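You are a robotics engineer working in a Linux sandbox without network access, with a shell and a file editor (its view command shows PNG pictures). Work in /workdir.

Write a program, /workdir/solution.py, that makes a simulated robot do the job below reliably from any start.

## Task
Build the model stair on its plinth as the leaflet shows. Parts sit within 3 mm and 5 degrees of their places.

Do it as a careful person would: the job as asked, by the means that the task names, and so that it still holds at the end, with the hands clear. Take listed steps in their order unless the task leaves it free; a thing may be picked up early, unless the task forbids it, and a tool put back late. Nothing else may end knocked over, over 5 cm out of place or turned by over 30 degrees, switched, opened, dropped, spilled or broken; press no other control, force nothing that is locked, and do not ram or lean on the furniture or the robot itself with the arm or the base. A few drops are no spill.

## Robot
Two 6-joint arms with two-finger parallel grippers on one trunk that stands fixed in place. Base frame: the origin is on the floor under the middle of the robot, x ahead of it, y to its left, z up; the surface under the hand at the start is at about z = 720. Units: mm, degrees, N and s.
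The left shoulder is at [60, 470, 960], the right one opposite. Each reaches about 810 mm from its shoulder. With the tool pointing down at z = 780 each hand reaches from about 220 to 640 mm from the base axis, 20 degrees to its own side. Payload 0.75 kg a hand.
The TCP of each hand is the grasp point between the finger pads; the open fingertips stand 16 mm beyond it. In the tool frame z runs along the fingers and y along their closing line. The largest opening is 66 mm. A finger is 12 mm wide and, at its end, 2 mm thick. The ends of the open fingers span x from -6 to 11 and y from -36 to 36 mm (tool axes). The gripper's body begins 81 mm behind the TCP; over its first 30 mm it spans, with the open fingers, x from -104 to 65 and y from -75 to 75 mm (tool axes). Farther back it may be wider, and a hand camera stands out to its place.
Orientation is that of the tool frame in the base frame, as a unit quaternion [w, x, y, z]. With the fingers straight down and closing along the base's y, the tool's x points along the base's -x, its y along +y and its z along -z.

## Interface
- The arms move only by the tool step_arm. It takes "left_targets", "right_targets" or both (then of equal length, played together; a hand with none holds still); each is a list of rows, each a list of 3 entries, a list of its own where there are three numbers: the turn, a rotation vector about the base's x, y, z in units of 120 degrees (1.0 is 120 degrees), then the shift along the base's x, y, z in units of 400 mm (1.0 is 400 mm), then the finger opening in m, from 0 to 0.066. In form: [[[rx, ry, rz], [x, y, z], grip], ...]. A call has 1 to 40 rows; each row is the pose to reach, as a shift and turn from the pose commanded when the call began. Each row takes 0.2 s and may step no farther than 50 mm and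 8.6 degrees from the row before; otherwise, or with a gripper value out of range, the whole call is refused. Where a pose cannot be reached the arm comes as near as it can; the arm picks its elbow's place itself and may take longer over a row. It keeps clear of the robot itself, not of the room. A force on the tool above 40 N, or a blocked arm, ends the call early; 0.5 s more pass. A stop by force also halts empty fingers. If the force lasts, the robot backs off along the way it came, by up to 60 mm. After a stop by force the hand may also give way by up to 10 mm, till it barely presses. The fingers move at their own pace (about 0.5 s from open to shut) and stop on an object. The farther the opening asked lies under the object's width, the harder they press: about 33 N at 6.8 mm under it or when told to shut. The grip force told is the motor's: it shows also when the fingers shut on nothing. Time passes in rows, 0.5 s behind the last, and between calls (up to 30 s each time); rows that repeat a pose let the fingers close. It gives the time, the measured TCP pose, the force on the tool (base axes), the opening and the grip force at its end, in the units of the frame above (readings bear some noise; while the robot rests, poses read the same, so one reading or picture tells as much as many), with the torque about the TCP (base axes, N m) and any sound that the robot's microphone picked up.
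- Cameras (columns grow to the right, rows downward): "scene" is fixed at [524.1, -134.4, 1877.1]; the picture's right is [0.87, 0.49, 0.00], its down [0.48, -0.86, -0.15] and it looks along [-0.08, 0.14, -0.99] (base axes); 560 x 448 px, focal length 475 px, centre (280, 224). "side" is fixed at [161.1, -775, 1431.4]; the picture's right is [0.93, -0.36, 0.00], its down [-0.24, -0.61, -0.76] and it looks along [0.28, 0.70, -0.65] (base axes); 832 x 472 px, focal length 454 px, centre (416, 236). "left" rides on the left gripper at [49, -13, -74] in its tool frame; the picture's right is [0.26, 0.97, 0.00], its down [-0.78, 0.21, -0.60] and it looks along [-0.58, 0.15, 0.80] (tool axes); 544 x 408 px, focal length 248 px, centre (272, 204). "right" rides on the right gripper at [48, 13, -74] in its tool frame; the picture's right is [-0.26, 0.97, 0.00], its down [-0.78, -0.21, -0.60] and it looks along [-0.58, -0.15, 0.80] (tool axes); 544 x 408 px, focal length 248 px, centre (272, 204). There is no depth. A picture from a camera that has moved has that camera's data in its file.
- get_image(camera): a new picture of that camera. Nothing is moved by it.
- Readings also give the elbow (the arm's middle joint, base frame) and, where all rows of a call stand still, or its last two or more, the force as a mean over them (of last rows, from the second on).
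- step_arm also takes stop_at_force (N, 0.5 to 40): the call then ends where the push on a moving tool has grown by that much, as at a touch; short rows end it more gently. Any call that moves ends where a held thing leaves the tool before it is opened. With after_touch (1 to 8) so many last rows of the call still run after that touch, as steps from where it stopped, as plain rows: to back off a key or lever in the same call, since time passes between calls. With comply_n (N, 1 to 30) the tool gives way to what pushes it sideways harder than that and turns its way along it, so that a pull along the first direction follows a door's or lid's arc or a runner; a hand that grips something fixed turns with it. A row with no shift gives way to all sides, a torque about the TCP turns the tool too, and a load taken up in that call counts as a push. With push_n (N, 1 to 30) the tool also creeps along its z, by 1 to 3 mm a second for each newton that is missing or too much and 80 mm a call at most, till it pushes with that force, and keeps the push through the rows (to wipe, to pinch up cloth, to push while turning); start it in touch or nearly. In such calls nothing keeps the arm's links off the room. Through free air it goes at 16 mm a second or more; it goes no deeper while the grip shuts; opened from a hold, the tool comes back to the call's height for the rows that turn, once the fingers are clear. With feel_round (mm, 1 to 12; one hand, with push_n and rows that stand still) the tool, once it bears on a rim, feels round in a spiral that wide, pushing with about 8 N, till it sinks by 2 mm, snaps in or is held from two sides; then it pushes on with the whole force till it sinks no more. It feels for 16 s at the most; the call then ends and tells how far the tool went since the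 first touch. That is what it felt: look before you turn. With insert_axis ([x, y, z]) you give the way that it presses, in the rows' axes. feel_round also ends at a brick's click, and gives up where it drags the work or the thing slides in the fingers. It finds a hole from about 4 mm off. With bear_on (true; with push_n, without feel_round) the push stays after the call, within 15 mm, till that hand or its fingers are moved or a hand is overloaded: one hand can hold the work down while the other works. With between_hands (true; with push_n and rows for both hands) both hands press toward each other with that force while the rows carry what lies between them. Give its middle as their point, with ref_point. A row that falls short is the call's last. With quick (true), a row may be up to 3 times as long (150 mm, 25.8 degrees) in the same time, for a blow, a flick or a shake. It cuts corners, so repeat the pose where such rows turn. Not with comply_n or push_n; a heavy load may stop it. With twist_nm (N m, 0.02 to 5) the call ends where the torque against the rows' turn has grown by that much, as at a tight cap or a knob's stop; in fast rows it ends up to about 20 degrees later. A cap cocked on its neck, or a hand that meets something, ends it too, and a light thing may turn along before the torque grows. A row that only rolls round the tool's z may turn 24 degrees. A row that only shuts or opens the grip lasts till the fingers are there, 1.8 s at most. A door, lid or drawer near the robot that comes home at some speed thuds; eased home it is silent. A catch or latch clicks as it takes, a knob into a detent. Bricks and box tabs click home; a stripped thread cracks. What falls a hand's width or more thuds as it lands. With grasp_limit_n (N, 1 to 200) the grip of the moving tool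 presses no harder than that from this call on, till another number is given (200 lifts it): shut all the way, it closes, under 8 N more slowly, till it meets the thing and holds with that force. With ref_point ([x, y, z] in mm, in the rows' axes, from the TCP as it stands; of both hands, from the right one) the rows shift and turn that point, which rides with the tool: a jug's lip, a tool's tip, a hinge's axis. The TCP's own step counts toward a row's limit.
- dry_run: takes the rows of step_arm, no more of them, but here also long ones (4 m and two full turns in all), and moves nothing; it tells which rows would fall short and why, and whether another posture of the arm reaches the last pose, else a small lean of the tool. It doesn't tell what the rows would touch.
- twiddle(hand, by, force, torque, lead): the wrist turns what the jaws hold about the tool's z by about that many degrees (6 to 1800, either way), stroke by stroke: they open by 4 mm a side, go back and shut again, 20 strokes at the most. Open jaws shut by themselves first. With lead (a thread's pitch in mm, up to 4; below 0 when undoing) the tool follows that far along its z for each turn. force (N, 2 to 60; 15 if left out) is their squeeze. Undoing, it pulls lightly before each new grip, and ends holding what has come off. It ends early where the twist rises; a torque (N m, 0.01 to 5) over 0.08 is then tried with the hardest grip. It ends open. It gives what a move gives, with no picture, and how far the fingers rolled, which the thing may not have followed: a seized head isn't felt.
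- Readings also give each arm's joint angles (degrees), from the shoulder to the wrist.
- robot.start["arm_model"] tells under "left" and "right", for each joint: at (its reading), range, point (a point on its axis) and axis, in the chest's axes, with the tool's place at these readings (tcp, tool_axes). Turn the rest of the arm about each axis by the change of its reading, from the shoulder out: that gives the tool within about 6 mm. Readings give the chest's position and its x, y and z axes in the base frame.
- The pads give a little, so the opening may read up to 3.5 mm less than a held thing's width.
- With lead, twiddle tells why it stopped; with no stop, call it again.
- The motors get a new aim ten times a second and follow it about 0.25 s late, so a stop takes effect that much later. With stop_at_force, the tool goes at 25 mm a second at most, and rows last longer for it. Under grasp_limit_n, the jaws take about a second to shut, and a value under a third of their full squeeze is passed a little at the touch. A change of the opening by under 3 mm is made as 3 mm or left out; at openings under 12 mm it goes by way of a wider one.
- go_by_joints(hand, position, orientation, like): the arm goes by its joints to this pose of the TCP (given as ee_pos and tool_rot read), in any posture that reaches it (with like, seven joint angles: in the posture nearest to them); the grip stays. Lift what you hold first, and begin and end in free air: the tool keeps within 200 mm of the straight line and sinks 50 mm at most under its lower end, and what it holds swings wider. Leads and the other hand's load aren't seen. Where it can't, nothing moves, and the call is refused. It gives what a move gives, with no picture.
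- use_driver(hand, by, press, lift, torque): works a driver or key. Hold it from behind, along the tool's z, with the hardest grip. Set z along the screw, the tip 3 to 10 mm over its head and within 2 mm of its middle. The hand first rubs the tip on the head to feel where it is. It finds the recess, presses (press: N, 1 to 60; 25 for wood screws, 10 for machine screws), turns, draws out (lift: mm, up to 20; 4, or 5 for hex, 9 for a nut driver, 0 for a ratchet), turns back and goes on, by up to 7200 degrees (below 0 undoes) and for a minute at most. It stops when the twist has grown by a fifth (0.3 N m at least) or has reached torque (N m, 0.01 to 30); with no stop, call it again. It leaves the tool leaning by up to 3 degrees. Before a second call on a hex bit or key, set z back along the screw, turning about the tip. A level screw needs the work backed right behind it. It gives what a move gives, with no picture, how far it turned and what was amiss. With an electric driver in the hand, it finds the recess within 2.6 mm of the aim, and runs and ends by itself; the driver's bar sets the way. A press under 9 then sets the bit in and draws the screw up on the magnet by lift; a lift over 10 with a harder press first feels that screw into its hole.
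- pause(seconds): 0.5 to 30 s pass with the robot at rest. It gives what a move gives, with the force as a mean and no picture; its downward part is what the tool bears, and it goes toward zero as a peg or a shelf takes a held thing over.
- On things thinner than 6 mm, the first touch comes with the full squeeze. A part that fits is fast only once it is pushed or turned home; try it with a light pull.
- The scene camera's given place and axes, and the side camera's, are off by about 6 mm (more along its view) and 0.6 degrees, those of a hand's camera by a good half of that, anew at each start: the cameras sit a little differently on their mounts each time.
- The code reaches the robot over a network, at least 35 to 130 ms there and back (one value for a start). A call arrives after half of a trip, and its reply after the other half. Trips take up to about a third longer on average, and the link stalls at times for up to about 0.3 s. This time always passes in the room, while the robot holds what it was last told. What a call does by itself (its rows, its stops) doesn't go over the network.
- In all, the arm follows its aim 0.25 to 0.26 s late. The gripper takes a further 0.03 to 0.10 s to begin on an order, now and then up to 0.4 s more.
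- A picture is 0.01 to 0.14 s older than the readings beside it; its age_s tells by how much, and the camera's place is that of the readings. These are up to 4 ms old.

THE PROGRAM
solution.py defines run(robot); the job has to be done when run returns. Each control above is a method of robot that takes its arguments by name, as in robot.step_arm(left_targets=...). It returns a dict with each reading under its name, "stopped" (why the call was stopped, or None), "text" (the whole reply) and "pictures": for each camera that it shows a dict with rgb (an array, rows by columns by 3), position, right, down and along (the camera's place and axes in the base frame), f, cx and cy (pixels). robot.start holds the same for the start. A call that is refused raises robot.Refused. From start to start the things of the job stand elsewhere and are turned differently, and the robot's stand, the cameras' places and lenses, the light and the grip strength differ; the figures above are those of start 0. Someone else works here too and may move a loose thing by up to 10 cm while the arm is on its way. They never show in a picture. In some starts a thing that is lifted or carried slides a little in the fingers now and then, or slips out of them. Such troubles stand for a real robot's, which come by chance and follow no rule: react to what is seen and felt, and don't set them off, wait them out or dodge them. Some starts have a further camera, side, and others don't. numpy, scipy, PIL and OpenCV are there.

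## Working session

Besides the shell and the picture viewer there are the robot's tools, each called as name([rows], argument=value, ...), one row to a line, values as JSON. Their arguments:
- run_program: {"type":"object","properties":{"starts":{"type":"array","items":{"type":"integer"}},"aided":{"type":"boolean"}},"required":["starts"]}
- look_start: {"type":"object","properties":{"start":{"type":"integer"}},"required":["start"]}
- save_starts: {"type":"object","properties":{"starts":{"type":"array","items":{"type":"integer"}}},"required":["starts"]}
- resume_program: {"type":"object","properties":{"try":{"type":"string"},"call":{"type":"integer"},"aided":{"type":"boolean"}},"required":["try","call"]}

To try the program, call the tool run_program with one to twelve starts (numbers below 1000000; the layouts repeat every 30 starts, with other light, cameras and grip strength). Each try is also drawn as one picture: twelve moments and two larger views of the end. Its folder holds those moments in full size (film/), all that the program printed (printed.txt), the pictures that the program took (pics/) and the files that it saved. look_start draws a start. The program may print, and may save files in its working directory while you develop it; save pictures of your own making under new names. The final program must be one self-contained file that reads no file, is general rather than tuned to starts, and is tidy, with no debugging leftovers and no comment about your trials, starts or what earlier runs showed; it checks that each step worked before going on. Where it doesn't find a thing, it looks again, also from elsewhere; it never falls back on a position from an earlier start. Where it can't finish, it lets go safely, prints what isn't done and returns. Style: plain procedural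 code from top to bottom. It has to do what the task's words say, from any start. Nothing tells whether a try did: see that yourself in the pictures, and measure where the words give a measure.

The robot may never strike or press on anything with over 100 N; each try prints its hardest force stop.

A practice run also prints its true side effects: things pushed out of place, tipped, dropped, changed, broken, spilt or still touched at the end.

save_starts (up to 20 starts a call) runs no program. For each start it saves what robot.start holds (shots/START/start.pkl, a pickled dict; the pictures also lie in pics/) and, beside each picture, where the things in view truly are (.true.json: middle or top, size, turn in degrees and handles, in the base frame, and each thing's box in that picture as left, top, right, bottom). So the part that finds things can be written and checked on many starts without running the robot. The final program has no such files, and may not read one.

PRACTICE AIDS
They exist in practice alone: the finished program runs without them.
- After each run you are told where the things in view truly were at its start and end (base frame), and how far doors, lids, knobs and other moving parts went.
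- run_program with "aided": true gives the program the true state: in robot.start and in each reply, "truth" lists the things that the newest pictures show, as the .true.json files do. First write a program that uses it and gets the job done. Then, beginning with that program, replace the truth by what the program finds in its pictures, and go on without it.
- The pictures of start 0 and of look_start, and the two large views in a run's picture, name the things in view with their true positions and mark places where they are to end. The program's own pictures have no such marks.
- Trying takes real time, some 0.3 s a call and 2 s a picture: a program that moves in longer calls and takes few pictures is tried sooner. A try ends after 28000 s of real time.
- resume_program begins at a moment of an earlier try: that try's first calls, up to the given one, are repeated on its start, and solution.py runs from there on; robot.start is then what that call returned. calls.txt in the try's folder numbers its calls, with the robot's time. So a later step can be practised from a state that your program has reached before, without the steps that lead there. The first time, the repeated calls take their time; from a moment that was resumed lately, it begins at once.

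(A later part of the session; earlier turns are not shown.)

```bash
cd /workdir; cat src/e_plan.py
```

```text
# ---------------------------------------------------------------- planning

PARK = np.array([0, -45, 130, 0, 80, 0.0])
STAND = shape(blocks([(-400, 187, -650, 650, 700, 835)] + [(-20, 140, y - 80, y + 80, 835, 900) for y in (-470, 470)],
                     BLACK), step=200)
BACK_OFF = (12, 28, 50)


def pose_of(world, part):
    return part['T'] if part['holder'] is None else tool(world['arms'][part['holder']]) @ part['T']


def other_arm(world, arm):
    return world['arms']['left' if arm['name'] == 'right' else 'right']


def things(world, but=None):
    """The bodies in the room other than the arms, what they hold, and the part but."""
    loose = [part for part in world['parts'] if part is not but and part['holder'] is None and part['T'] is not None]
    return world['fixed'] + world['furniture'] + [(part['kind']['form'], part['T']) for part in loose]


def on_bench(world):
    return [body for body in things(world) if body[0] is not BENCH_TOP]


def without(world, part):
    return dict(world, parts=[other for other in world['parts'] if other is not part])


def laden_bodies(world, arm):
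    return arm_bodies(arm) + ([(arm['held']['kind']['form'], pose_of(world, arm['held']))] if arm['held'] else [])


def room_at(arm, q, opening, bodies, load=None, enough=30.0):
    """How far the arm keeps from bodies at each of the joint angles q; load is points in the tool frame."""
    T, (upper, fore) = tool_at(arm, q), limbs_at(arm, q)
    groups = [(carry(T, finger_points(opening)), 0), (carry(T, PALM_SKINS[arm['name']]), 5), (carry(fore, FORE_SKIN), 10),
              (carry(upper, UPPER_SKIN[UPPER_SKIN[:, 2] > 120]), 10)] + ([] if load is None else [(carry(T, load), 0)])
    peaks = np.vstack([carry(pose, form['peaks']) for form, pose in bodies])
    peaks = peaks[(cdist(peaks, carry(T, -130 * EZ)) < 130 + enough).any(1) & (peaks[:, 2] > 30)]
    least = np.full(len(q), float(enough))
    for points, radius in groups:
        live = least > -5
        if live.any():
            least[live] = np.minimum(least[live], room(points[live], radius, bodies, enough))
    live = least > -5
    if live.any() and len(peaks):
        palm = [(PALMS[arm['name']], np.eye(4))]
        least[live] = np.minimum(least[live], room(carry(inverse(T[live]), peaks), 3, palm, enough))
    return least


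def load_of(arm):
    return carry(arm['held']['T'], arm['held']['kind']['skin']) if arm['held'] else None


def inland(points):
    """How far points lie within the bench's edges."""
    return np.minimum(points - BENCH_TOP['low'], BENCH_TOP['high'] - points)[..., :2].min(-1)


def route(world, arm, goal, berth):
    """Joint angles that lead to goal and keep a load over the bench, or None; berth (up to 1) keeps them off things."""
    bodies, load = things(world) + laden_bodies(world, other_arm(world, arm)), load_of(arm)
    ends = np.array([arm['q'], goal])
    spots, tight = tool_at(arm, ends), room_at(arm, ends, arm['width'], bodies, load)
    nodes = [ends] + [joints_for(arm, frame(up * EZ) @ spots @ frame(-back * EZ))
                      for up, back in ((35, 0), (0, 45), (80, 0), (50, 50), (150, 0), (150, 30), (0, 120), (230, 60))]
    mixed = ends[0] + CHANCE.uniform(-0.1, 1.1, (150, 6)) * (ends[1] - ends[0])
    nodes = np.vstack(nodes + [mixed + CHANCE.normal((0, -22, 0, 0, 0, 0), (12, 16, 20, 20, 18, 20), (150, 6)), PARK])
    nodes = nodes[(leeway(nodes) > 0) | (np.arange(len(nodes)) < 2)]

    def clear(q):
        T = tool_at(arm, q)
        far = size(T[:, None, :3, 3] - spots[:, :3, 3])
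        needed = np.minimum((tight - 1.5 + 0.22 * berth * far).min(1), 8 + 14 * berth)
        free = room_at(arm, q, arm['width'], bodies, load) > needed
        if load is None:
            return free
        return free & (inland(carry(T, load.mean(0))) > min(inland(carry(spots, load.mean(0))).min() - 10, 80))

    lengths, checked = size((nodes[:, None] - nodes) * LEVERS) + 60, set()
    for attempt in range(300):
        before, way = dijkstra(lengths, indices=0, return_predecessors=True)[1], [1]
        while way[0] > 0:
            way.insert(0, before[way[0]])
        if way[0] < 0:
            return None
        for a, b in zip(way, way[1:]):
            if (a, b) not in checked:
                line = np.linspace(nodes[a], nodes[b], int(lengths[a, b] / 16) + 2)[1:]
                if not (clear(line[::-4]).all() and clear(line).all()):
                    lengths[a, b] = lengths[b, a] = np.inf
                    lengths[:, [a, b]] += 25
                    break
                checked.add((a, b))
        else:
            return nodes[way[1:]]
        if attempt == 0:
            lengths[2 + np.flatnonzero(~clear(nodes[2:]))] = np.inf


def opening_for(width, slack):
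    return np.clip(width + slack, 14, WIDEST)


def stance_costs(world, arm, part, grasps, widths, poses, slack, leniency=0):
    """For each grasp, the cost of holding the part through poses and of coming and going with open fingers at the last.

    With leniency the fingers may come that much nearer to things than they should."""
    bodies, held = things(world, part), poses[-1] @ grasps
    frames = [held] + [held @ frame(-back * EZ) for back in BACK_OFF[::-1]] + [pose @ grasps for pose in poses[:-1]]
    q = joints_for(arm, np.array(frames))
    free = leeway(q).min(0)
    live = np.flatnonzero((free > -leniency) & (np.abs(q - q[0]).max((0, 2)) < 45))
    least = np.full(len(grasps), 8.0)
    for k in range(len(q)):
        if len(live):
            opening = opening_for(widths[live], slack) if k <= len(BACK_OFF) else widths[live] + 2
            least[live] = np.minimum(least[live], room_at(arm, q[k, live], opening, bodies, enough=8.0))
            live = live[least[live] > 0.8 - leniency]
    upward = (held @ arm['mount'])[:, 2, 2]
    costs = np.full(len(grasps), np.inf)
    tight = 4 / np.maximum(least, 1) + 3 * np.maximum(1 - least, 0) - 0.5
    costs[live] = (tight + np.maximum(10 - free, 0) / 6 + 2 * np.maximum(upward + 0.55, 0))[live]
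    return costs


def way_out(world, part):
    """Poses through which a part is lifted from where it stands, the highest first."""
    rises = np.array([70, 50, 35, 25])
    free = room(carry(frame(np.outer(rises, EZ)) @ part['T'], part['kind']['skin']), 0, things(world, part), 14)
    top = rises[np.flatnonzero(free >= free.max() - 1)[-1]]
    return [frame(rise * EZ) @ part['T'] for rise in (top, 12, 0)]


def by_family(kind, costs):
    """For each grasp the least cost among those that the part's symmetry makes the same, and which of them has it."""
    table = costs.reshape(-1, kind['families'])
    best = table.argmin(0) * kind['families'] + np.arange(kind['families'])
    return np.tile(table.min(0), len(table)), np.tile(best, len(table))


def place_costs(world, arm, part, grasps, widths, leniency=0):
    """For each grasp the cost of setting the part into its place, and the way that is best for it."""
    table = [extra + stance_costs(world, arm, part, grasps, widths, [part['place'] @ pose for pose in poses], 7, leniency)
             for extra, poses in part['kind']['ways']]
    hidden = np.clip(1 - carry(inverse(grasps), part['kind']['feet'][0])[:, 0] / 15, 0, 1)
    propped = part['kind']['dropped'] * np.abs(grasps[:, 2, 1])
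    return np.min(table, 0) + 3.5 * part['kind']['slim'] * hidden + 30 * propped, np.argmin(table, 0)


def pick_costs(world, arm, part, leniency):
    """For each grasp the cost of picking the part up with it, and how the hand comes at the part for that.

    A narrow part that lies awkwardly is taken with the hand leaning over; the fingers tip it straight as they shut."""
    kind, poses = part['kind'], way_out(world, part)
    up, widths, table, reaches = (part['T'] @ kind['grasps'])[:, 2, :3], kind['widths'], [], []
    for lean in (0, *kind['leans']):
        if lean == 0 or (not part['racked'] and np.min(table) > 2 + abs(lean) / 4):
            reach = kind['grasps'] @ motion(np.c_[up * widths[:, None] * abs(lean) / 120, lean * np.cross(EY, up)], PINCH)
            costs = stance_costs(world, arm, part, reach, widths, poses, 10 - 1.7 * leniency, leniency)
            for side in (1, -1) if lean else ():
                tips = carry(reach, (PAD, 0, 14)) + side * reach[:, :3, 1] * (widths[:, None] / 2 - 2)
                costs[depth_in(kind['form'], tips) < -1] = np.inf
            table.append(costs + kind['costs'] + abs(lean) / 4 * (1 + (widths / 40) ** 4))
            reaches.append(reach)
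    return np.min(table, 0), np.array(reaches)[np.argmin(table, 0), np.arange(len(up))]


def easiest_pick(world, part, leniency):
    """The hold with which a part is most easily picked up, and its cost."""
    arms, kind = list(world['arms'].values()), part['kind']
    costs, reaches = map(np.array, zip(*(pick_costs(world, arm, part, leniency) for arm in arms)))
    side, best = np.unravel_index(costs.argmin(), costs.shape)
    return (arms[side], kind['grasps'][best], kind['widths'][best], reaches[side, best], None), costs.min()


def rough_apart(grasps, widths):
    """A guess at how far the two hands keep from each other, for each left grasp and each right one."""
    radii, balls = np.array([3, 7, 15] * 2 + [24, 24, 24, 28, 15, 30]), []
    for T, width in zip(grasps, widths):
        finger = np.array([(3, 3, 13), (2, 7, -4), (0, 16, -38)]) + np.multiply.outer(width, EY / 2)[:, None]
        palm = np.tile([(0, -52, -97), (0, 0, -97), (0, 52, -97), (-85, 0, -115), (55, 0, -81), (0, 0, -160)], (len(T), 1, 1))
        balls.append(carry(T, np.concatenate([finger, finger * (1, -1, 1), palm], 1)).astype(np.float32))
    return np.min([cdist(balls[0][:, i], balls[1][:, j]) - radii[i] - radii[j] for i in range(12) for j in range(12)], 0)


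def hands_apart(first, second):
    """How far two hands keep from each other when one of them comes or goes; each is (arm, grasp, width)."""
    least = 14
    for (arm, grasp, width), (other, take, span) in ((first, second), (second, first)):
        T = take @ frame(np.outer((0, 10, 20, 35, 50), -EZ))
        hand = hand_bodies(arm['name'], grasp, width)
        fingers = np.vstack([finger_points(span), finger_points(opening_for(span, 12))])
        for points, radius in ((fingers, 0), (PALM_SKINS[other['name']], 8)):
            least = min(least, room(carry(T, points), radius, hand, 14).min())
    return least


def meeting(world, giver, taker, part, grasp, take):
    """A pose of the part, low over the bench, at which one hand can pass it to the other; or None."""
    count = 6000
    spots = CHANCE.uniform((-190, -130, 60), (20, 130, 330), (count, 3)) + world['base'][1, 3] * EY
    poses = frame(spots, any_turns(count)) @ frame(-part['kind']['middle'])
    q = np.array([joints_for(arm, poses @ T @ frame(-back * EZ)) for arm, T in ((giver, grasp), (taker, take))
                  for back in (0, BACK_OFF[-1])])
    free = leeway(q).min(0) - 2 * np.maximum(np.abs(q[::2] - q[1::2]).max((0, 2)) - 25, 0)
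    costs = np.maximum(20 - free, 0) / 6 + spots[:, 2] / 60 + size((q[0] - giver['q']) * LEVERS) / 600
    costs += 2 * np.maximum((poses @ take @ taker['mount'])[:, 2, 2] + 0.4, 0)
    best = [k for k in np.argsort(costs) if free[k] > 3][:60]
    if not best:
        return None
    bodies, skin = things(world, part), carry(inverse(grasp), part['kind']['skin'])
    least = np.min([room_at(arm, q[k, best], WIDEST, bodies, skin if k == 0 else None)
                    for k, arm in enumerate((giver, giver, taker, taker))], 0)
    for k in np.array(best)[least > 25]:
        limbs = arm_bodies(dict(giver, q=q[0, k]))[3:]
        if room_at(taker, q[2:, k], WIDEST, limbs).min() > 15 and room_at(
                giver, q[:2, k], WIDEST, arm_bodies(dict(taker, q=q[2, k]))[3:]).min() > 15:
            return poses[k]


def plan(world, part, leniency=0, whim=0):
    """The cheapest chain of holds that takes a part to its place, and its cost.

    A hold is (arm, grasp, width, how the hand comes at the part, the part's pose if it is handed over); a part that is in
    a hand already begins with that. Whim is added to the costs at random, so that a new try goes about it differently."""
    kind, holds, firsts, lasts = part['kind'], [], [], []
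    grasps, widths, count = kind['grasps'], kind['widths'], len(kind['grasps'])
    for arm in world['arms'].values():
        last = by_family(kind, place_costs(world, arm, part, grasps, widths, leniency)[0])[0] + kind['costs']
        first, reaches = np.full(count, np.inf), grasps
        if not part['holder']:
            costs, reaches = pick_costs(world, arm, part, leniency)
            costs += CHANCE.uniform(0, whim, count)
            best = by_family(kind, costs)[1]
            first[best] = costs[best]
        chosen = [np.argsort(first + last)[:5], CHANCE.permutation(count)[:120]]
        for costs in (first, last):
            chosen.append(np.argsort(costs + CHANCE.uniform(0, 4, count))[:min(200, (costs < np.inf).sum())])
        chosen = np.unique(np.concatenate(chosen))
        holds.append([(arm, grasps[k], widths[k], kind['costs'][k], reaches[k]) for k in chosen])
        firsts, lasts = firsts + list(first[chosen]), lasts + list(last[chosen])
        if arm['held'] is part:
            own = kind['turns'] @ inverse(part['T'])
            holds[-1].append((arm, own[0], part['width'], 0, None))
            firsts.append(0)
            lasts.append(place_costs(world, arm, part, own, np.full(len(own), part['width']), leniency + 2)[0].min())
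    apart = rough_apart(*([np.array([hold[k] for hold in side]) for side in holds] for k in (1, 2)))
    lefts, holds = len(holds[0]), holds[0] + holds[1]
    lengths, meetings = np.full((len(holds) + 2,) * 2, np.inf), {}
    lengths[:lefts, lefts:-2] = np.where(apart > 3, 5 + 20 / np.clip(apart, 3, 25), np.inf)
    lengths = np.minimum(lengths, lengths.T)
    lengths[:-2, :-2] += CHANCE.uniform(0, whim, len(holds)) + [hold[3] for hold in holds]
    lengths[-2, :-2], lengths[:-2, -1] = np.add(firsts, 0.01), np.add(lasts, 0.01)
    for _ in range(120):
        costs, before = dijkstra(lengths, indices=len(holds), return_predecessors=True)
        if costs[-1] == np.inf:
            break
        chain = [before[-1]]
        while before[chain[0]] < len(holds):
            chain.insert(0, before[chain[0]])
        for a, b in zip(chain, chain[1:]):
            if (a, b) not in meetings:
                fits = hands_apart(holds[a][:3], holds[b][:3]) > 3
                meetings[a, b] = meeting(world, holds[a][0], holds[b][0], part, holds[a][1], holds[b][1]) if fits else None
            if meetings[a, b] is None:
                lengths[a] += 0.1
                lengths[:, b] += 0.1
                lengths[a, b] = np.inf
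                break
        else:
            passes = [holds[b][:3] + (holds[b][1], meetings[a, b]) for a, b in zip(chain, chain[1:])]
            return [holds[chain[0]][:3] + (holds[chain[0]][4], None)] + passes, costs[-1]
    return None, np.inf


def resting_place(world, part):
    """A free and handy spot on the bench where the held part can be laid down, aslant if the hand needs that; or None."""
    arm, kind, count = world['arms'][part['holder']], part['kind'], 5000
    spots, grasp = CHANCE.uniform((-215, -400, 0), (-90, 400, 0), (count, 3)), inverse(part['T'])
    rests = CHANCE.choice(kind['rests'], count) @ CHANCE.choice(kind['turns'], count)
    tilts = CHANCE.choice((0, 0, 0, 15, 30, 45, 60), (count, 1))
    stances = frame(R=turn(tilts * unit(np.cross(EZ, (rests @ grasp)[:, :3, 2])))) @ rests
    tips = carry(grasp, corners_of(-2, 9, -part['width'] / 2 - 6, part['width'] / 2 + 6, 16, 16))
    spots[:, 2] = -carry(stances, np.vstack([kind['form']['corners'], tips]))[..., 2].min(1)
    poses = frame(spots) @ spin(EZ, CHANCE.uniform(0, 360, count)) @ stances
    falls = tilts[:, 0] / 6 + carry(poses - rests, kind['middle'])[:, 2] / 4
    keep = np.flatnonzero(leeway(joints_for(arm, poses @ grasp)) > 0)[:1000]
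    if len(keep):
        poses, skins = poses[keep], carry(poses[keep], kind['skin'][::3])
        free = np.minimum(room(skins, 0, on_bench(world), 60), inland(skins).min(1))
        costs = stance_costs(world, arm, part, np.tile(grasp, (len(poses), 1, 1)), np.full(len(poses), part['width']),
                             [frame(40 * EZ) @ poses, poses], 8, 2)
        costs += 150 / np.maximum(free, 0.01) + np.abs(poses[:, 1, 3] - world['base'][1, 3]) / 150
        costs += falls[keep] + 2 * (poses[:, 2, 2] < 0.9)
        if costs.min() < 60:
            return poses[costs.argmin()]


def handy_shift(world, part):
    """The shortest free slide that brings a part well into where it is easily picked up, or None."""
    rest = without(world, part)
    for shift in np.vstack([carry(spin(EZ, np.arange(0, 360, 15)), length * EX) for length in range(70, 220, 30)]):
        trail = carry(frame(np.linspace(0.2 * shift, shift, 9)) @ part['T'], part['kind']['skin'])
        if room(trail, 0, on_bench(rest)).min() > 5 and inland(trail).min() > 60:
            ends = frame([shift - 30 * unit(shift), shift]) @ part['T']
            if all(easiest_pick(rest, dict(part, T=T), 0)[1] < 5.5 for T in ends):
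                return shift


def raking(world, part, stick, shift):
    """A hold on the stick and the poses in which its tip, in short strokes side by side, herds the part along shift.

    The poses are None if the stick, lying as it does, can't be taken in a way that serves."""
    kind, count, along = stick['kind'], 8000, unit(shift)
    middle, across = carry(part['T'], part['kind']['middle']) * (1, 1, 0), np.cross(EZ, along)
    rear, wide = np.abs((carry(part['T'], part['kind']['skin']) - middle) @ np.c_[along, across]).max(0)
    strokes = np.array([middle + 7 * EZ + side * across + np.outer(ahead + abs(side) / 3 - rear - np.array([28, 4, 28]), along)
                        for ahead in np.arange(0, size(shift) + 5, 12) for side in np.linspace(-1, 1, 4) * (wide + 6)])
    tips = strokes[room(strokes + 7 * EZ, 12, on_bench(without(world, part))) > 0].reshape(-1, 3)
    tips = np.vstack([tips[:1] + 40 * EZ, tips, tips[-1:] + 40 * EZ])
    leans, turns = CHANCE.uniform(0, 30, count), spin(EZ, CHANCE.uniform(0, 360, (2, count)))
    stands = turns[0] @ spin(EX, leans) @ turns[1] @ spin(EX, CHANCE.choice((90, -90), count))
    corners = carry(stands, kind['form']['corners'])
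    stands = frame(-corners[np.arange(count), corners[..., 2].argmin(1)]) @ stands
    for arm in world['arms'].values() if len(tips) else ():
        costs, reaches = pick_costs(world, arm, stick, 1)
        if costs.min() < np.inf:
            picks = CHANCE.choice(np.flatnonzero(costs < np.inf), count)
            poses = [frame(tip) @ stands for tip in (*tips[:13:3], *tips[-13::3])]
            costs = costs[picks] + stance_costs(world, arm, stick, kind['grasps'][picks], kind['widths'][picks], poses, 2)
            best = np.argmin(costs + leans / 10)
            if costs[best] < np.inf:
                k = picks[best]
                return (arm, kind['grasps'][k], kind['widths'][k], reaches[k], None), frame(tips) @ stands[best]
    return easiest_pick(world, stick, 0)[0], None


def viewpoints(world, arm, points, reach, part=None, crosswise=(), more=()):
    """Joint angles from which the arm's camera has a good view of points, the best first.

    The part does not count as hiding them; the view should run across the lines from crosswise; more are further bodies."""
    count, middle = 5000, points.mean(0)
    azimuth, slant, roll, far = CHANCE.uniform((0, 12, 0, reach[0]), (360, 72, 360, reach[1]), (count, 4)).T
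    bearings = spin(EZ, azimuth) @ spin(EY, 180 - slant) @ spin(EZ, roll)
    cameras = frame(middle) @ bearings @ frame(np.outer(far, -EZ)) @ spin(EX, -20)
    q, eyes = joints_for(arm, cameras @ inverse(arm['mount'])), cameras[:, :3, 3]
    costs = np.maximum(12 - leeway(q), 0) / 8 + size((q - arm['q']) * LEVERS) / 1500 + far / 100 + np.abs(slant - 45) / 60
    for spot in crosswise:
        costs += 3 * (unit(eyes - middle) @ unit(spot - middle)) ** 2
    best = np.flatnonzero(leeway(q) > 2)
    ranked, best = best[np.argsort(costs[best] + CHANCE.uniform(0, 1.5, len(best)))], best[:0]
    other = other_arm(world, arm)
    around = things(world, part) + arm_bodies(other) + list(more)
    solid = things(world) + laden_bodies(world, other) + list(more)
    for first in range(0, len(ranked), 160):
        if len(best) < 30:
            batch = ranked[first:first + 160]
            best = np.r_[best, batch[room_at(arm, q[batch], WIDEST, solid) > 24]][:60]
    for k in best:
        seen = (points - eyes[k]) @ cameras[k, :3, :3]
        fingers = hand_bodies(arm['name'], cameras[k] @ inverse(arm['mount']), WIDEST)[:2]
        hidden = cast(around + fingers, eyes[k], points - eyes[k])
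        shown = (np.abs(seen[:, :2]) < seen[:, 2:] * (1, 0.75)).all(1) & (hidden[0] > 1 - 2 / seen[:, 2])
        costs[k] += 6 * (1 - shown.mean())
    return list(q[best[np.argsort(costs[best])]])
```

```bash
cd /workdir; cat src/f_look.py
```

```text
# ---------------------------------------------------------------- looking
# One Kalman filter holds the errors of both arms and, in its last six places, that of the part in question.

PART = slice(48, 54)
FIT_FLOOR = variances(0.12, 0.12, 0.12, 0.06, 0.06, 0.06)
ASTRAY = block_diag(*[np.zeros((18, 18)), variances(1.5, 1.5, 1.5, 0.5, 0.5, 0.5)] * 2, np.zeros((6, 6)))
SLID = block_diag(np.zeros((48, 48)), variances(4, 0.8, 4, 0.6, 6, 0.6))
SHIFTED = block_diag(np.zeros((48, 48)), variances(4, 4, 2, 2, 2, 4))
BEARING = {name: block_diag(np.kron(np.diag(side), variances(*[0] * 18, 0.3, 0.3, 0.3, 0.1, 0.1, 0.1)),
                            variances(0.4, 0.1, 0.4, 0.3, 0.7, 0.3)) for name, side in zip(SHOULDERS, np.eye(2))}
FAIR, GOOD = 0.42, 0.7
LENS = dict(f=248, centre=np.array([271.5, 203.5]), extent=np.array([544, 408]))


def doubt_part(world, *deviations):
    """Takes up a part whose pose is this uncertain: in the tool's axes if it is held, else in the bench's."""
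    world['doubt'][PART] = world['doubt'][:, PART] = 0
    world['doubt'][PART, PART] = variances(*deviations)


def hand_view(world, arm):
    """A new picture from a hand. The pose told with it differs a little from the arm's reading; that skew is noted."""
    picture = world['robot'].get_image(camera=arm['name'])['pictures'][arm['name']]
    T = inverse(frame(SHOULDERS[arm['name']])) @ camera_of(picture) @ inverse(arm['read_mount'])
    arm.update(q=joints_of(T), skew=(arm['skew'] + gap(inverse(arm['read']) @ T, np.eye(4))) / 2)
    return dict(view_of(picture, tool(arm) @ arm['mount']), arm=arm)


def edges_in(world, view, part=None, M=np.eye(4)):
    """The edges that a view should show of the part, or else of the plinth, the racks and the stair so far, once moved by M."""
    others = [p for p in world['parts'] if p['T'] is not None and p is not part]
    standing = world['fixed'] + [(p['kind']['form'], p['T']) for p in others if p['done']]
    loose = [(p['kind']['form'], pose_of(world, p)) for p in others if not p['done']]
    screens = [body for arm in world['arms'].values() for body in arm_bodies(arm)[:2 if arm is view.get('arm') else 5]]
    if part is None:
        return sight(view, [(form, M @ T) for form, T in standing], [], screens + [(form, M @ T) for form, T in loose])
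    return sight(view, [(part['kind']['form'], M @ pose_of(world, part))], standing + loose, screens, 3.0)


def edge_sets(world, views, part, M=np.eye(4)):
    """edges_in, for those of the views that should show enough of them."""
    return [edges for edges in (edges_in(world, view, part, M) for view in views) if edges['weight'].sum() > 8]


def about_of(part):
    return PINCH if part['holder'] else carry(part['T'], part['kind']['middle'])


def shown_by(world, view, part, errors):
    """The frame of the part, or else of the bench, as the view's camera would see it with those errors."""
    arm, T = view['arm'], np.eye(4) if part is None else motion(errors[..., PART], about_of(part)) @ part['T']
    if part is not None and part['holder']:
        holder = world['arms'][part['holder']]
        T = tool_at(holder, holder['q'], errors[..., holder['span']]) @ T
    return view['T'] @ inverse(tool_at(arm, arm['q'], errors[..., arm['span']]) @ arm['mount']) @ T


def spread_in(world, view, part, pivot):
    """How the errors move the part or the bench about pivot in a view, and the covariance of that motion."""
    errors = world['errors']
    slopes = gap(shown_by(world, view, part, errors + 0.01 * np.eye(54)), shown_by(world, view, part, errors), pivot).T / 0.01
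    return slopes, slopes @ world['doubt'] @ slopes.T + FIT_FLOOR


def correct(world, edges, part, pose):
    """Corrects all beliefs by edges that were drawn for the part, or else the bench, at a pose that nearly fits their view."""
    view, errors, pivot = edges['view'], world['errors'], edges['points'].mean(0)
    slopes, spread = spread_in(world, view, part, pivot)
    mean = gap(shown_by(world, view, part, errors), pose, pivot)
    x, left, match = settle([edges], pivot, spread, widths=(1.3, 0.8), mean=mean)
    shot(view, edges, motion(x, pivot), part and part['name'], match, x - mean, left, spread)  #D
    if match < FAIR:
        return
    gain, fitted, e = world['doubt'] @ slopes.T @ np.linalg.inv(spread), motion(x, pivot) @ pose, errors
    for _ in range(3):
        e = errors + gain @ (gap(fitted, shown_by(world, view, part, e), pivot) + slopes @ (e - errors))
    errors[:] = e
    world['doubt'] -= gain @ (spread - left) @ gain.T
    world['doubt'] = (world['doubt'] + world['doubt'].T) / 2
    if part is not None:
        part['T'] = motion(errors[PART], about_of(part)) @ part['T']
        errors[PART] = 0


def locate(world, views, part=None, enough=GOOD):
    """Fits the part, or else the standing things, to the hands' views and corrects all beliefs.

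    Where they don't match well enough it searches more widely. Gives how well they match, or None if they should not show."""
    for view in views:
        view['T'] = tool(view['arm']) @ view['arm']['mount']
    sets = edge_sets(world, views, part)
    if not sets:
        return None
    pivot, doubt, best = np.vstack([edges['points'] for edges in sets]).mean(0), world['doubt'], None
    for wider, enough in ((0, enough), (1, FAIR + 0.1), (7, 0))[:2 if part is None else 3]:
        world['doubt'] = doubt + wider * (ASTRAY if part is None else SLID if part['holder'] else SHIFTED)
        spread = np.mean([spread_in(world, edges['view'], part, pivot)[1] for edges in sets], 0)
        M = motion(seek(sets, pivot, spread)[0], pivot)
        moved = edge_sets(world, [edges['view'] for edges in sets], part, M)
        match = settle(moved, pivot, spread, widths=(1.3, 0.8))[2] if moved else 0
        if best is None or match > max(best[0] + 0.07, FAIR):
            best = match, M, moved, world['doubt']
        if wider: log('   wider', part and part['name'], best[0], match, gap(M, np.eye(4), pivot))  #D
        if best[0] > enough:
            break
    match, M, moved, world['doubt'] = best
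    pose = M if part is None else M @ pose_of(world, part)
    for edges in moved:
        correct(world, edges, part, pose)
    return match


def lengthwise_fit(world, views, part, axis):
    """A score for how a long held part fits views at its believed place along axis; its ends and steps count the most."""
    sets, pivot = edge_sets(world, views, part), carry(tool(world['arms'][part['holder']]), PINCH)
    if not sets or depth_in(part['kind']['form'], carry(inverse(part['T']), [PINCH])) < -6:
        return -np.inf
    along = np.r_[pose_of(world, part)[:3, :3] @ axis, 0, 0, 0]
    x, _, match = seek(sets, pivot, variances(2.5, 2.5, 2.5, 1.5, 1.5, 1.5) - 5 * np.outer(along, along))
    ends = [some(edges, np.abs(edges['tangents'] @ along[:3]) < 0.99) for edges in sets]
    ends, spread = [edges for edges in ends if len(edges['points'])], 4 * (FIT_FLOOR + np.outer(along, along))
    weight = sum(np.where(edges['sure'], 1, 0.125).sum() for edges in ends)
    return 30 * match + (weight * (settle(ends, pivot, spread, x, mean=x)[2] - 0.35) if ends else 0)


def slid_along(world, views, part):
    """Moves a long held part along itself to where it fits views best; tells whether it had slid so."""
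    axis, scores = np.eye(3)[part['kind']['extent'].argmax()], []
    slides = np.r_[0, -60:0:6, 6:61:6]
    trials = part['T'] @ frame(np.outer(slides, axis))
    for slide, T in zip(slides, trials):
        part['T'] = T
        scores.append(lengthwise_fit(world, views, part, axis) - (3 + abs(slide) / 8 if slide else 0))
        if scores[0] > 23:
            break
    if np.argmax(scores): log('  SLID', part['name'], np.round(scores))  #D
    part['T'] = trials[np.argmax(scores)]
    return np.argmax(scores) > 0


def look(world, arms, part=None, enough=GOOD):
    """Takes a picture with each of the arms and finds in them the standing things, then the part; gives the last match."""
    views = [hand_view(world, arm) for arm in arms]
    matches = [locate(world, [view], None, enough) for view in views]
    if part is None:
        return matches[0]
    match, extent = locate(world, views, part, enough), part['kind']['extent']
    if part['holder'] and len(views) > 1 and extent.max() > 4 * np.median(extent) and slid_along(world, views, part):
        world['doubt'] += SLID / 2
        match = locate(world, views, part)
    return match


def amiss(world, view, part):
    """Whether a view should show the part well where it is believed to be, but does not."""
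    edges, spread = edges_in(world, view, part), variances(0.5, 0.5, 0.5, 0.3, 0.3, 0.3)
    return edges['weight'].sum() > 25 and settle([edges], edges['points'].mean(0), spread, widths=(1.3, 0.8))[2] < 0.3


def splay_of(world, views):
    """By how many degrees views show the two strings to lean away from each other."""
    spread, angles = variances(0.3, 0.3, 0.4, 0.2, 2, 0.2), []
    for view in views:
        pairs = [(edge_sets(world, [view], string), string['place'][:3, 3]) for string in world['parts'][:2]]
        if all(sets for sets, _ in pairs):
            angles += list(np.diff([seek(sets, foot, spread)[0][4] for sets, foot in pairs]))
    log('splay', np.array(angles))  #D
    return np.mean(angles) if angles else 0


def telling(world, arm, part, pivot):
    """The information that the arm's picture would give on the part's shift and turn about pivot, relative to the stair."""
    view = dict(LENS, T=tool(arm) @ arm['mount'], arm=arm)
    spread = FIT_FLOOR
    for edges, known in ((edges_in(world, view, part), variances(50, 50, 50, 50, 50, 50)),
                         (edges_in(world, view), variances(0.6, 0.6, 0.6, 0.2, 0.2, 0.2))):
        slopes = slopes_of(view, edges['points'], edges['across'], pivot)[edges['sure']]
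        spread = spread + np.linalg.inv(np.linalg.inv(known) + slopes.T @ slopes / 6)
    return np.linalg.inv(spread)


def watch_post(world, part, pose, last):
    """Joint angles from which the free hand best sees the held part at pose, on its way to last; the best first."""
    arm, kind = world['arms'][part['holder']], part['kind']
    watcher, grasp = other_arm(world, arm), inverse(part['T'])
    there = dict(arm, q=joints_for(arm, pose @ grasp))
    leaving = [joints_for(arm, last @ grasp @ frame(-back * EZ)) for back in (0, BACK_OFF[-1])]
    swept = [body for q in leaving for body in arm_bodies(dict(arm, q=q))]
    feet = carry(pose, kind['feet'])
    points = np.vstack([carry(pose, kind['skin'][::len(kind['skin']) // 24])] + [feet] * 4)
    span, pivot = size(np.ptp(points, axis=0)), feet.mean(0)
    posts = viewpoints(world, watcher, points, (100 + span / 4, 300 + span / 4), part, (), swept)[:14]
    known = np.linalg.inv(variances(3, 3, 3, 3, 3, 3))
    known += telling(dict(world, arms={arm['name']: there, watcher['name']: watcher}), there, part, pivot) / 4
    levers = np.vstack([np.c_[np.eye(3), np.radians(np.cross(foot - pivot, np.eye(3)))] for foot in feet])
    blurs = []
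    for q in posts:
        eye = dict(watcher, q=q, width=WIDEST)
        total = known + telling(dict(world, arms={arm['name']: there, watcher['name']: eye}), eye, part, pivot)
        blurs.append(np.sqrt(np.trace(levers @ np.linalg.inv(total) @ levers.T) / len(feet)))
    log('  posts', np.array(blurs))  #D
    return [posts[k] for k in np.argsort(blurs + 0.01 * np.arange(len(posts)))]


def fit_mount(start, arm):
    """Finds how a camera sits on its hand from the outline of the fingers in its picture."""
    view = view_of(start['pictures'][arm['name']], arm['mount'])
    edges = sight(view, [(BLADES[side], frame(side * arm['width'] / 2 * EY)) for side in (1, -1)], [])
    edges, pivot = some(edges, edges['sure'] & (edges['points'][:, 2] > -31)), arm['mount'][:3, 3]
    x, _, match = seek([edges], pivot, variances(4, 4, 4, 0.3, 0.3, 0.3), grid((12, 1.5), (9, 1.5), (12, 1.5), 0, 0, 0))
    log('mount', arm['name'], x, match)  #D
    if match > 0.4:
        arm['mount'] = inverse(motion(x, pivot)) @ arm['mount']


def scene_view(world):
    picture = world['robot'].get_image(camera='scene')['pictures']['scene']
    return view_of(picture, world.get('scene', camera_of(picture)))


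def fit_bench(world):
    """Finds the plinth and the racks in the scene camera's picture, and sets the bench frame by them."""
    view = scene_view(world)
    camera, base = view['T'], frame((-520, 0, -720))
    racked = [(part['kind']['form'], part['T']) for part in world['parts'] if part['racked']]
    for spread, trials in ((variances(60, 60, 6, 0.4, 0.4, 2), grid((200, 8), (240, 8), 0, 0, 0, (4, 4))),
                           (variances(4, 4, 6, 0.4, 0.4, 1), None)):
        edges = sight(dict(view, T=base @ camera), world['fixed'], racked)
        x, _, match = seek([edges], np.zeros(3), spread, trials)
        shot(edges['view'], edges, motion(x), 'bench', match, x, _, spread)  #D
        base = inverse(motion(x)) @ base
    world['scene'] = base @ camera
    origin = inverse(base)[:3, 3]
    world['base'] = spin(EZ, turn_of(base)[2]) @ frame((-origin[0], -origin[1], -origin[2]))
    for name, arm in world['arms'].items():
        arm['base'] = world['base'] @ frame(SHOULDERS[name])
    world['furniture'] = [(BENCH_TOP, np.eye(4)), (STAND, world['base'])]
    return match > 0.2


def fit_leaflet(world, view):
    """Finds the leaflet, which stands behind the plinth, by its outline."""
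    guess = frame((150, 220, 0))
    edges = sight(view, [(LEAFLET, guess)], [])
    edges = some(edges, carry(inverse(guess), edges['points']) @ (260, 0, -150) < 100)
    x = seek([edges], guess[:3, 3], variances(50, 90, 2, 0.3, 0.3, 10), grid((100, 8), (220, 8), 0, 0, 0, (28, 4)))[0]
    world['furniture'].append((LEAFLET, motion(x, guess[:3, 3]) @ guess))


# ---------------------------------------------------------------- recognising a loose part

def traced(world, view, part, near=None):
    """The view with maps of the part's colour, of that colour where nothing known would give it, and of the known depth.

    Its blob is points behind that unexplained colour; near is (point, distance) and confines the rays to them."""
    width, height = view['extent']
    pixels = np.stack(np.meshgrid(np.arange(0.5, width, 2), np.arange(0.5, height, 2)), -1)
    rays, eye = rays_of(view, pixels.reshape(-1, 2)), view['T'][:3, 3]
    arms = [body for arm in world['arms'].values() for body in arm_bodies(arm)[:2 if arm is view.get('arm') else 5]]
    reach, stuff, _ = cast(things(world, part) + arms, eye, rays)
    ground = eye + rays * reach[:, None]
    stuff[(inland(ground) < 2) | (ground[:, 0] > 340)] = BLACK
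    stuff, reach = (cv2.resize(a.reshape(pixels.shape[:2]).astype(np.float32), (width, height), interpolation=cv2.INTER_NEAREST)
                    for a in (stuff, reach))
    rgb = cv2.GaussianBlur(view['rgb'].astype(np.float32), (0, 0), 0.7)
    if (stuff == BENCH).mean() > 0.05:
        rgb *= np.array([127, 126, 123]) / np.median(rgb[stuff == BENCH], axis=0)
    bright, yellow = rgb.mean(2), (rgb[..., 1] - rgb[..., 2]) / (rgb.mean(2) + 10)
    if part['kind']['stuff'] == OAK:
        like = np.clip((yellow - 0.2) / 0.12, 0, 1)
    else:
        like = np.clip((bright - 140) / 35, 0, 1) * (np.abs(yellow) < 0.1)
    new = like * (1 - cv2.dilate(np.isin(stuff, (part['kind']['stuff'], BLACK, PAPER)).astype(np.uint8), np.ones((5, 5))))
    weights = new[::2, ::2].ravel() ** 2 * (1 if near is None else size(np.cross(unit(rays), near[0] - eye)) < near[1])
    blob = CHANCE.choice(ground, 6000, p=weights / weights.sum()) if weights.sum() > 2 else None
    return dict(view, colour=0.3 * like + 0.7 * new, new=new, reach=reach, blob=blob)


def coloured(view, points):
    """For each set of points how far the view has the part's colour there; hidden points count for little."""
    pixels, depth = project(view, points)
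    return np.where(depth > sampled(view['reach'], pixels) + 3, 0.2, sampled(view['colour'], pixels)).mean(1)


def draped(world, part, T):
    """The pose in which the part would come to rest on what lies under it, if let down from above T."""
    kind = part['kind']
    middle, reach = carry(T, kind['middle']), size(kind['extent']) / 2 + 4
    plan_view = np.stack(np.meshgrid(*[np.arange(-reach, reach, 2)] * 2, indexing='ij'), -1)
    rays = np.c_[plan_view.reshape(-1, 2), np.full(plan_view.size // 2, -1e5)]
    heights = 1e5 * (1 - cast(things(world, part), middle * (1, 1, 0) + 1e5 * EZ, rays)[0]).reshape(plan_view.shape[:2])
    tilts = grid(0, 0, 0, (45, 3), (45, 3), 0)
    poses = motion(tilts, middle) @ T
    points = carry(poses, kind['skin'])
    cells = np.clip(np.round((points - middle + reach)[..., :2] / 2).astype(int), 0, len(heights) - 1)
    lifts, best = (np.maximum(heights, 0)[cells[..., 0], cells[..., 1]] - points[..., 2]).max(1), len(tilts) // 2
    for _ in range(15):
        best = np.where(size(tilts - tilts[best]) < 7, lifts + 0.04 * size(tilts), np.inf).argmin()
    return frame(lifts[best] * EZ) @ poses[best]


def resting_guesses(world, view, part, count):
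    """Poses in which the part, lying in one of its usual ways, would explain the blob of a view."""
    kind, eye, found = part['kind'], view['T'][:3, 3], []
    square = np.clip(1.5 * carry(spin(EZ, np.arange(0, 360, 15)), EX), -1, 1)
    for rest in part['rests']:
        points, corners = carry(rest, kind['inner']), carry(rest, kind['form']['corners'])
        around = (corners.max(0) + corners.min(0) + square * (np.ptp(corners, axis=0) + 12)) / 2
        poses = frame(view['blob']) @ spin(EZ, CHANCE.uniform(0, 360, 6000)) @ frame(-CHANCE.choice(points, 6000) * (1, 1, 0))
        for step in (4, 2, 0):
            places = carry(poses, points)
            scores = coloured(view, places) - sampled(view['new'], project(view, carry(poses, around))[0]).mean(1) / 2
            best = distinct_best(scores, places[:, :12], 0.13 * size(kind['extent']), 20 if step else count)
            scores, poses = scores[best], poses[best]
            if step:
                jitter = motion(CHANCE.normal(size=(60, 6)) * step * (1, 1, 0, 0, 0, 1))
                poses = np.vstack([poses, (poses[:, None] @ jitter).reshape(-1, 4, 4)])
        poses = poses[scores > 0.18]
        for T in np.vstack([poses, poses[:count // 3 + 1] @ spin(EZ, 180)]) @ rest:
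            seen_at = carry(T, kind['middle'])
            along = (carry(draped(world, part, T), kind['middle'])[2] - eye[2]) / (seen_at[2] - eye[2])
            found.append(draped(world, part, frame((seen_at - eye) * (along - 1)) @ T))
    return found


def covered(view, form, poses):
    """For each pose the share of the view's blob that the box round a shape would hide."""
    eye = view['T'][:3, 3]
    origins, rays = carry(inverse(poses), eye)[:, None], (view['blob'][:50] - eye) @ poses[:, :3, :3] + 1e-9
    a, b = (form['low'] - 1 - origins) / rays, (form['high'] + 1 - origins) / rays
    return (np.minimum(a, b).max(2) < np.maximum(a, b).min(2)).mean(1)


def leaning_guesses(views, kind):
    """Poses, however the part be turned, in which it would explain the blobs of several views."""
    seeds = np.vstack([view['blob'] for view in views])
    levers = size(np.cross(kind['inner'] - kind['middle'], np.eye(3)[:, None])).mean(1)
    toward = unit(np.vstack([view['T'][:3, 3] - view['blob'] for view in views]))
    seeds = seeds + toward * CHANCE.uniform(0, 1, (len(seeds), 1)) ** 2 * size(kind['extent'])
    poses = frame(seeds, any_turns(len(seeds))) @ frame(-CHANCE.choice(kind['inner'], len(seeds)))
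    for step in (0.07, 0.05, 0.035, 0.025, 0.015, 0.01, 0):
        places = carry(poses, kind['inner'])
        sunk = (places[..., 2] < 0).mean(1)
        scores = sum(coloured(view, places) + covered(view, kind['form'], poses) - sunk for view in views)
        poses = poses[distinct_best(scores, places[:, :12], 0.1 * size(kind['extent']), 30 if step else 6)]
        if step:
            jitter = CHANCE.normal(size=(70, 6)) * step * size(kind['extent']) * np.r_[1, 1, 1, np.degrees(1 / levers)]
            poses = np.vstack([poses, (poses[:, None] @ motion(jitter / 2, kind['middle'])).reshape(-1, 4, 4)])
    return list(poses) + list(poses[0] @ motion(180 * np.eye(6)[3:], kind['middle']))


def fit_ends(world, views, part, T):
    """Slides the handrail along its length until its two ends, which differ, fit views best; gives the pose and their match."""
    pivot = T[:3, 3]
    for trials in (np.outer(np.arange(-30, 30), np.r_[T[:3, 1], 0, 0, 0]), np.zeros((1, 6))):
        part['T'], ends = T, []
        for edges in [edges_in(world, view, part) for view in views]:
            along = carry(inverse(T), edges['points'])[:, 1] - part['kind']['middle'][1]
            ends += [some(edges, edges['sure'] & (side * along > 105)) for side in (1, -1)]
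        ends = [end for end in ends if len(end['points']) > 5]
        if not ends:
            return T, 0
        start = trials[sum(scan(end, pivot, trials, 1.2) for end in ends).argmax()]
        x, _, match = settle(ends, pivot, variances(1, 1, 0.7, 0.3, 0.3, 0.3), start, mean=start)
        T = motion(x, pivot) @ T
    return T, match * min(0.5 + len(ends) / 4, 1)


def unlike(kind, A, B):
    """Whether a part at pose A sticks out well beyond where it would be at pose B."""
    return depth_in(kind['form'], carry(inverse(B) @ A, kind['skin'])).min() < -4


def own_colour(view, kind, T):
    """How far a view has a part's colour where it would show at pose T; white tells only on upturned faces."""
    points, eye = carry(T, kind['inner']), view['T'][:3, 3]
    weights = (kind['stuff'] == OAK) + (cast([(kind['form'], T)], eye, points - eye)[2][:, 2] > 0.5) + 0.02
    return np.average(coloured(view, points[:, None]), weights=weights)


def judged(world, views, part, T):
    """Fits the part to views from the pose T; gives a score and the fitted pose."""
    kind, ends, total, share = part['kind'], 0.75, 0, 0
    tilt = min(0.5 + 0.3 * np.degrees(np.arccos(min(1, (part['rests'][:, 2, :3] @ T[2, :3]).max()))), 8)
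    for spread in (variances(5, 5, 1 + tilt / 2, tilt, tilt, max(12 if size(kind['extent']) < 70 else 3, tilt)),
                   variances(1.5, 1.5, 1, tilt, tilt, max(2, tilt))):
        part['T'], pivot = T, carry(T, kind['middle'])
        sets = [edges for edges in (edges_in(world, view, part) for view in views) if len(edges['points']) > 5]
        if not sets:
            return 0, T
        x = seek(sets, pivot, spread)[0]
        T = motion(x, pivot) @ T
    for edges in sets:
        y, _, match = settle([edges], pivot, variances(0.7, 0.7, 0.7, 0.2, 0.2, 0.2), x, (1.3, 0.8), x)
        match *= np.where(edges['sure'], 1, edges['weight'] / 2).sum() / edges['weight'].sum()
        if edges['rim'].any() and 'arm' in edges['view']:
            match *= 0.6 + 0.6 * settle([some(edges, edges['rim'])], pivot, FIT_FLOOR, y, (0.8,), y)[2]
        total, share = total + match * len(edges['points']) ** 0.5, share + len(edges['points']) ** 0.5
    if part['name'] == 'handrail':
        T, ends = fit_ends(world, views, part, T)
    colour = np.mean([own_colour(view, kind, T) for view in views])
    bodies, skin, homes = things(world, part), carry(T, kind['skin']), part['racks'] + [part['place']]
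    housed = np.any([depth_in(kind['form'], carry(inverse(home), skin)) > -4 for home in homes], 0)
    adrift = not housed.all() and (room(skin[None], 0, bodies)[0] > 5 or room(skin[None, ~housed], 0, bodies)[0] < -5)
    buried = (room(carry(T, kind['inner'])[:, None], 0, bodies, 1) < -0.3).mean() > 0.5
    return total / share * (0.25 + ends) * colour ** (1 / len(views)) / (1 + adrift + 4 * buried), T


def candidates(world, views, part, guesses=(), count=5):
    """Poses in which the part may lie in one or two traced views, the best first, each with its score."""
    kept, marked, guesses = part['T'], [view for view in views if view['blob'] is not None], list(guesses)
    if len(part['rests']) > 1:
        guesses += part['racks'] + [part['place']]
    if marked and marked[-1] is views[-1]:
        guesses += resting_guesses(world, views[-1], part, count if len(part['rests']) < 3 else 2)
    results = [judged(world, views, part, T) for T in guesses]
    if len(marked) > 1 and max([0] + [score for score, _ in results]) < GOOD:
        results += [judged(world, views, part, T) for T in leaning_guesses(marked, part['kind'])]
    part['T'] = kept
    return sorted(results, key=lambda entry: -entry[0])
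```

```bash
cd /workdir/runs/055_start164; ls | head -20; ls pics | sed -n '1,5p'; ls pics | grep png | awk -F_ '$1>925 && $1<1130' | tr '\n' ' '; grep -n -E '^(93[4-9]|94[0-9]|95[0-9]|96[0-9])' calls.txt | cut -c1-200 | head -50
```

```text
calls.txt
dbg
film
film.png
log.txt
pics
printed.txt
solution.py
st
trace.pkl
vw
000_left.json
000_left.png
000_right.json
000_right.png
000_scene.json
1002_left.png 1003_right.png 1005_left.png 1006_right.png 1008_left.png 1009_right.png 1012_left.png 1013_right.png 1016_left.png 1017_right.png 1019_left.png 1020_right.png 1022_left.png 1023_right.png 1026_left.png 1027_right.png 1029_left.png 1030_right.png 1032_left.png 1033_right.png 1035_left.png 1036_right.png 1038_left.png 1039_right.png 1041_left.png 1042_right.png 1044_left.png 1045_right.png 1047_left.png 1048_right.png 1051_left.png 1052_right.png 1054_left.png 1055_right.png 1057_left.png 1058_right.png 1061_left.png 1062_right.png 1064_left.png 1065_right.png 1067_left.png 1068_right.png 1070_left.png 1071_right.png 1073_left.png 1074_right.png 1076_left.png 1077_right.png 1079_left.png 1080_right.png 1083_left.png 1084_right.png 1086_left.png 1087_right.png 1089_left.png 1090_right.png 1092_left.png 1093_right.png 1096_left.png 1097_right.png 1099_left.png 1100_right.png 1102_left.png 1103_right.png 1105_left.png 1106_right.png 1108_left.png 1109_right.png 1111_left.png 1112_right.png 1114_left.png 1115_right.png 1117_left.png 1118_right.png 1120_left.png 1121_right.png 1124_left.png 1125_right.png 1128_left.png 1129_right.png 927_right.png 928_left.png 930_right.png 931_left.png 935_right.png 936_left.png 937_left.png 938_right.png 942_right.png 944_right.png 949_right.png 953_right.png 954_left.png 956_right.png 957_left.png 960_right.png 961_left.png 963_right.png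 964_left.png 966_right.png 967_left.png 971_right.png 972_left.png 973_left.png 974_right.png 978_right.png 982_left.png 985_left.png 991_left.png 994_left.png 995_right.png 998_left.png 999_right.png 934:934 1896.9 s get_image
935:935 1909.7 s step_arm
936:936 1909.8 s get_image
937:937 1909.9 s get_image
938:938 1913.9 s step_arm
939:939 1915.9 s step_arm
940:940 1916.1 s get_image
941:941 1916.2 s get_image
942:942 1918.5 s step_arm
943:943 1918.7 s get_image
944:944 1918.8 s get_image
945:945 1925.1 s step_arm
946:946 1925.2 s get_image
947:947 1925.3 s get_image
948:948 1934.9 s step_arm
949:949 1937.1 s step_arm
950:950 1937.2 s get_image
951:951 1937.4 s get_image
952:952 1946.9 s step_arm
953:953 1948.2 s step_arm
954:954 1948.3 s get_image
955:955 1948.4 s get_image
956:956 1953.0 s step_arm
957:957 1953.1 s get_image
958:958 1953.2 s get_image
959:959 1956.9 s step_arm
960:960 1957.2 s get_image
961:961 1957.3 s get_image
962:962 1960.8 s step_arm
963:963 1963.2 s step_arm
964:964 1963.4 s get_image
965:965 1963.5 s get_image
966:966 1966.2 s step_arm
967:967 1966.3 s get_image
968:968 1966.5 s get_image
969:969 1969.2 s step_arm
```

```bash
cd /workdir/runs/055_start164/pics; grep -E 'get_image' ../calls.txt | awk '$1>930 && $1<975' | tr '\n' ';' | cut -c1-900; echo; python3 /workdir/mont.py 3 0.9 r 994_left.png 995_right.png 998_left.png 999_right.png 1002_left.png 1003_right.png 1005_left.png 1006_right.png 1009_right.png; ls /workdir/tmp/a.png; cat /workdir/mont.py
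```

```text
933 1896.7 s get_image;934 1896.9 s get_image;936 1909.8 s get_image;937 1909.9 s get_image;940 1916.1 s get_image;941 1916.2 s get_image;943 1918.7 s get_image;944 1918.8 s get_image;946 1925.2 s get_image;947 1925.3 s get_image;950 1937.2 s get_image;951 1937.4 s get_image;954 1948.3 s get_image;955 1948.4 s get_image;957 1953.1 s get_image;958 1953.2 s get_image;960 1957.2 s get_image;961 1957.3 s get_image;964 1963.4 s get_image;965 1963.5 s get_image;967 1966.3 s get_image;968 1966.5 s get_image;970 1969.3 s get_image;971 1969.4 s get_image;973 1972.5 s get_image;974 1972.6 s get_image;

/workdir/tmp/a.png
import sys,numpy as np,cv2
from PIL import Image
def mont(ims,cols,out,scale=1,labels=None):
    ims=[cv2.resize(np.ascontiguousarray(i),None,fx=scale,fy=scale,interpolation=cv2.INTER_CUBIC) if scale!=1 else np.ascontiguousarray(i).copy() for i in ims]
    H=max(i.shape[0] for i in ims);W=max(i.shape[1] for i in ims)
    rows=(len(ims)+cols-1)//cols
    M=np.zeros((H*rows,W*cols,3),np.uint8)
    for k,i in enumerate(ims):
        if labels: cv2.putText(i,str(labels[k]),(4,16),0,.55,(255,255,0),2)
        M[k//cols*H:k//cols*H+i.shape[0],k%cols*W:k%cols*W+i.shape[1]]=i
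    Image.fromarray(M).save(out)
if __name__=='__main__':
    cols=int(sys.argv[1]);scale=float(sys.argv[2]);rot=sys.argv[3]=='r'
    fs=sys.argv[4:]
    ims=[np.array(Image.open(f).convert('RGB')) for f in fs]
    if rot: ims=[i[::-1,::-1] for i in ims]
    mont(ims,cols,'/workdir/tmp/a.png',scale,[f.split('/')[-1][:-4] for f in fs])
```

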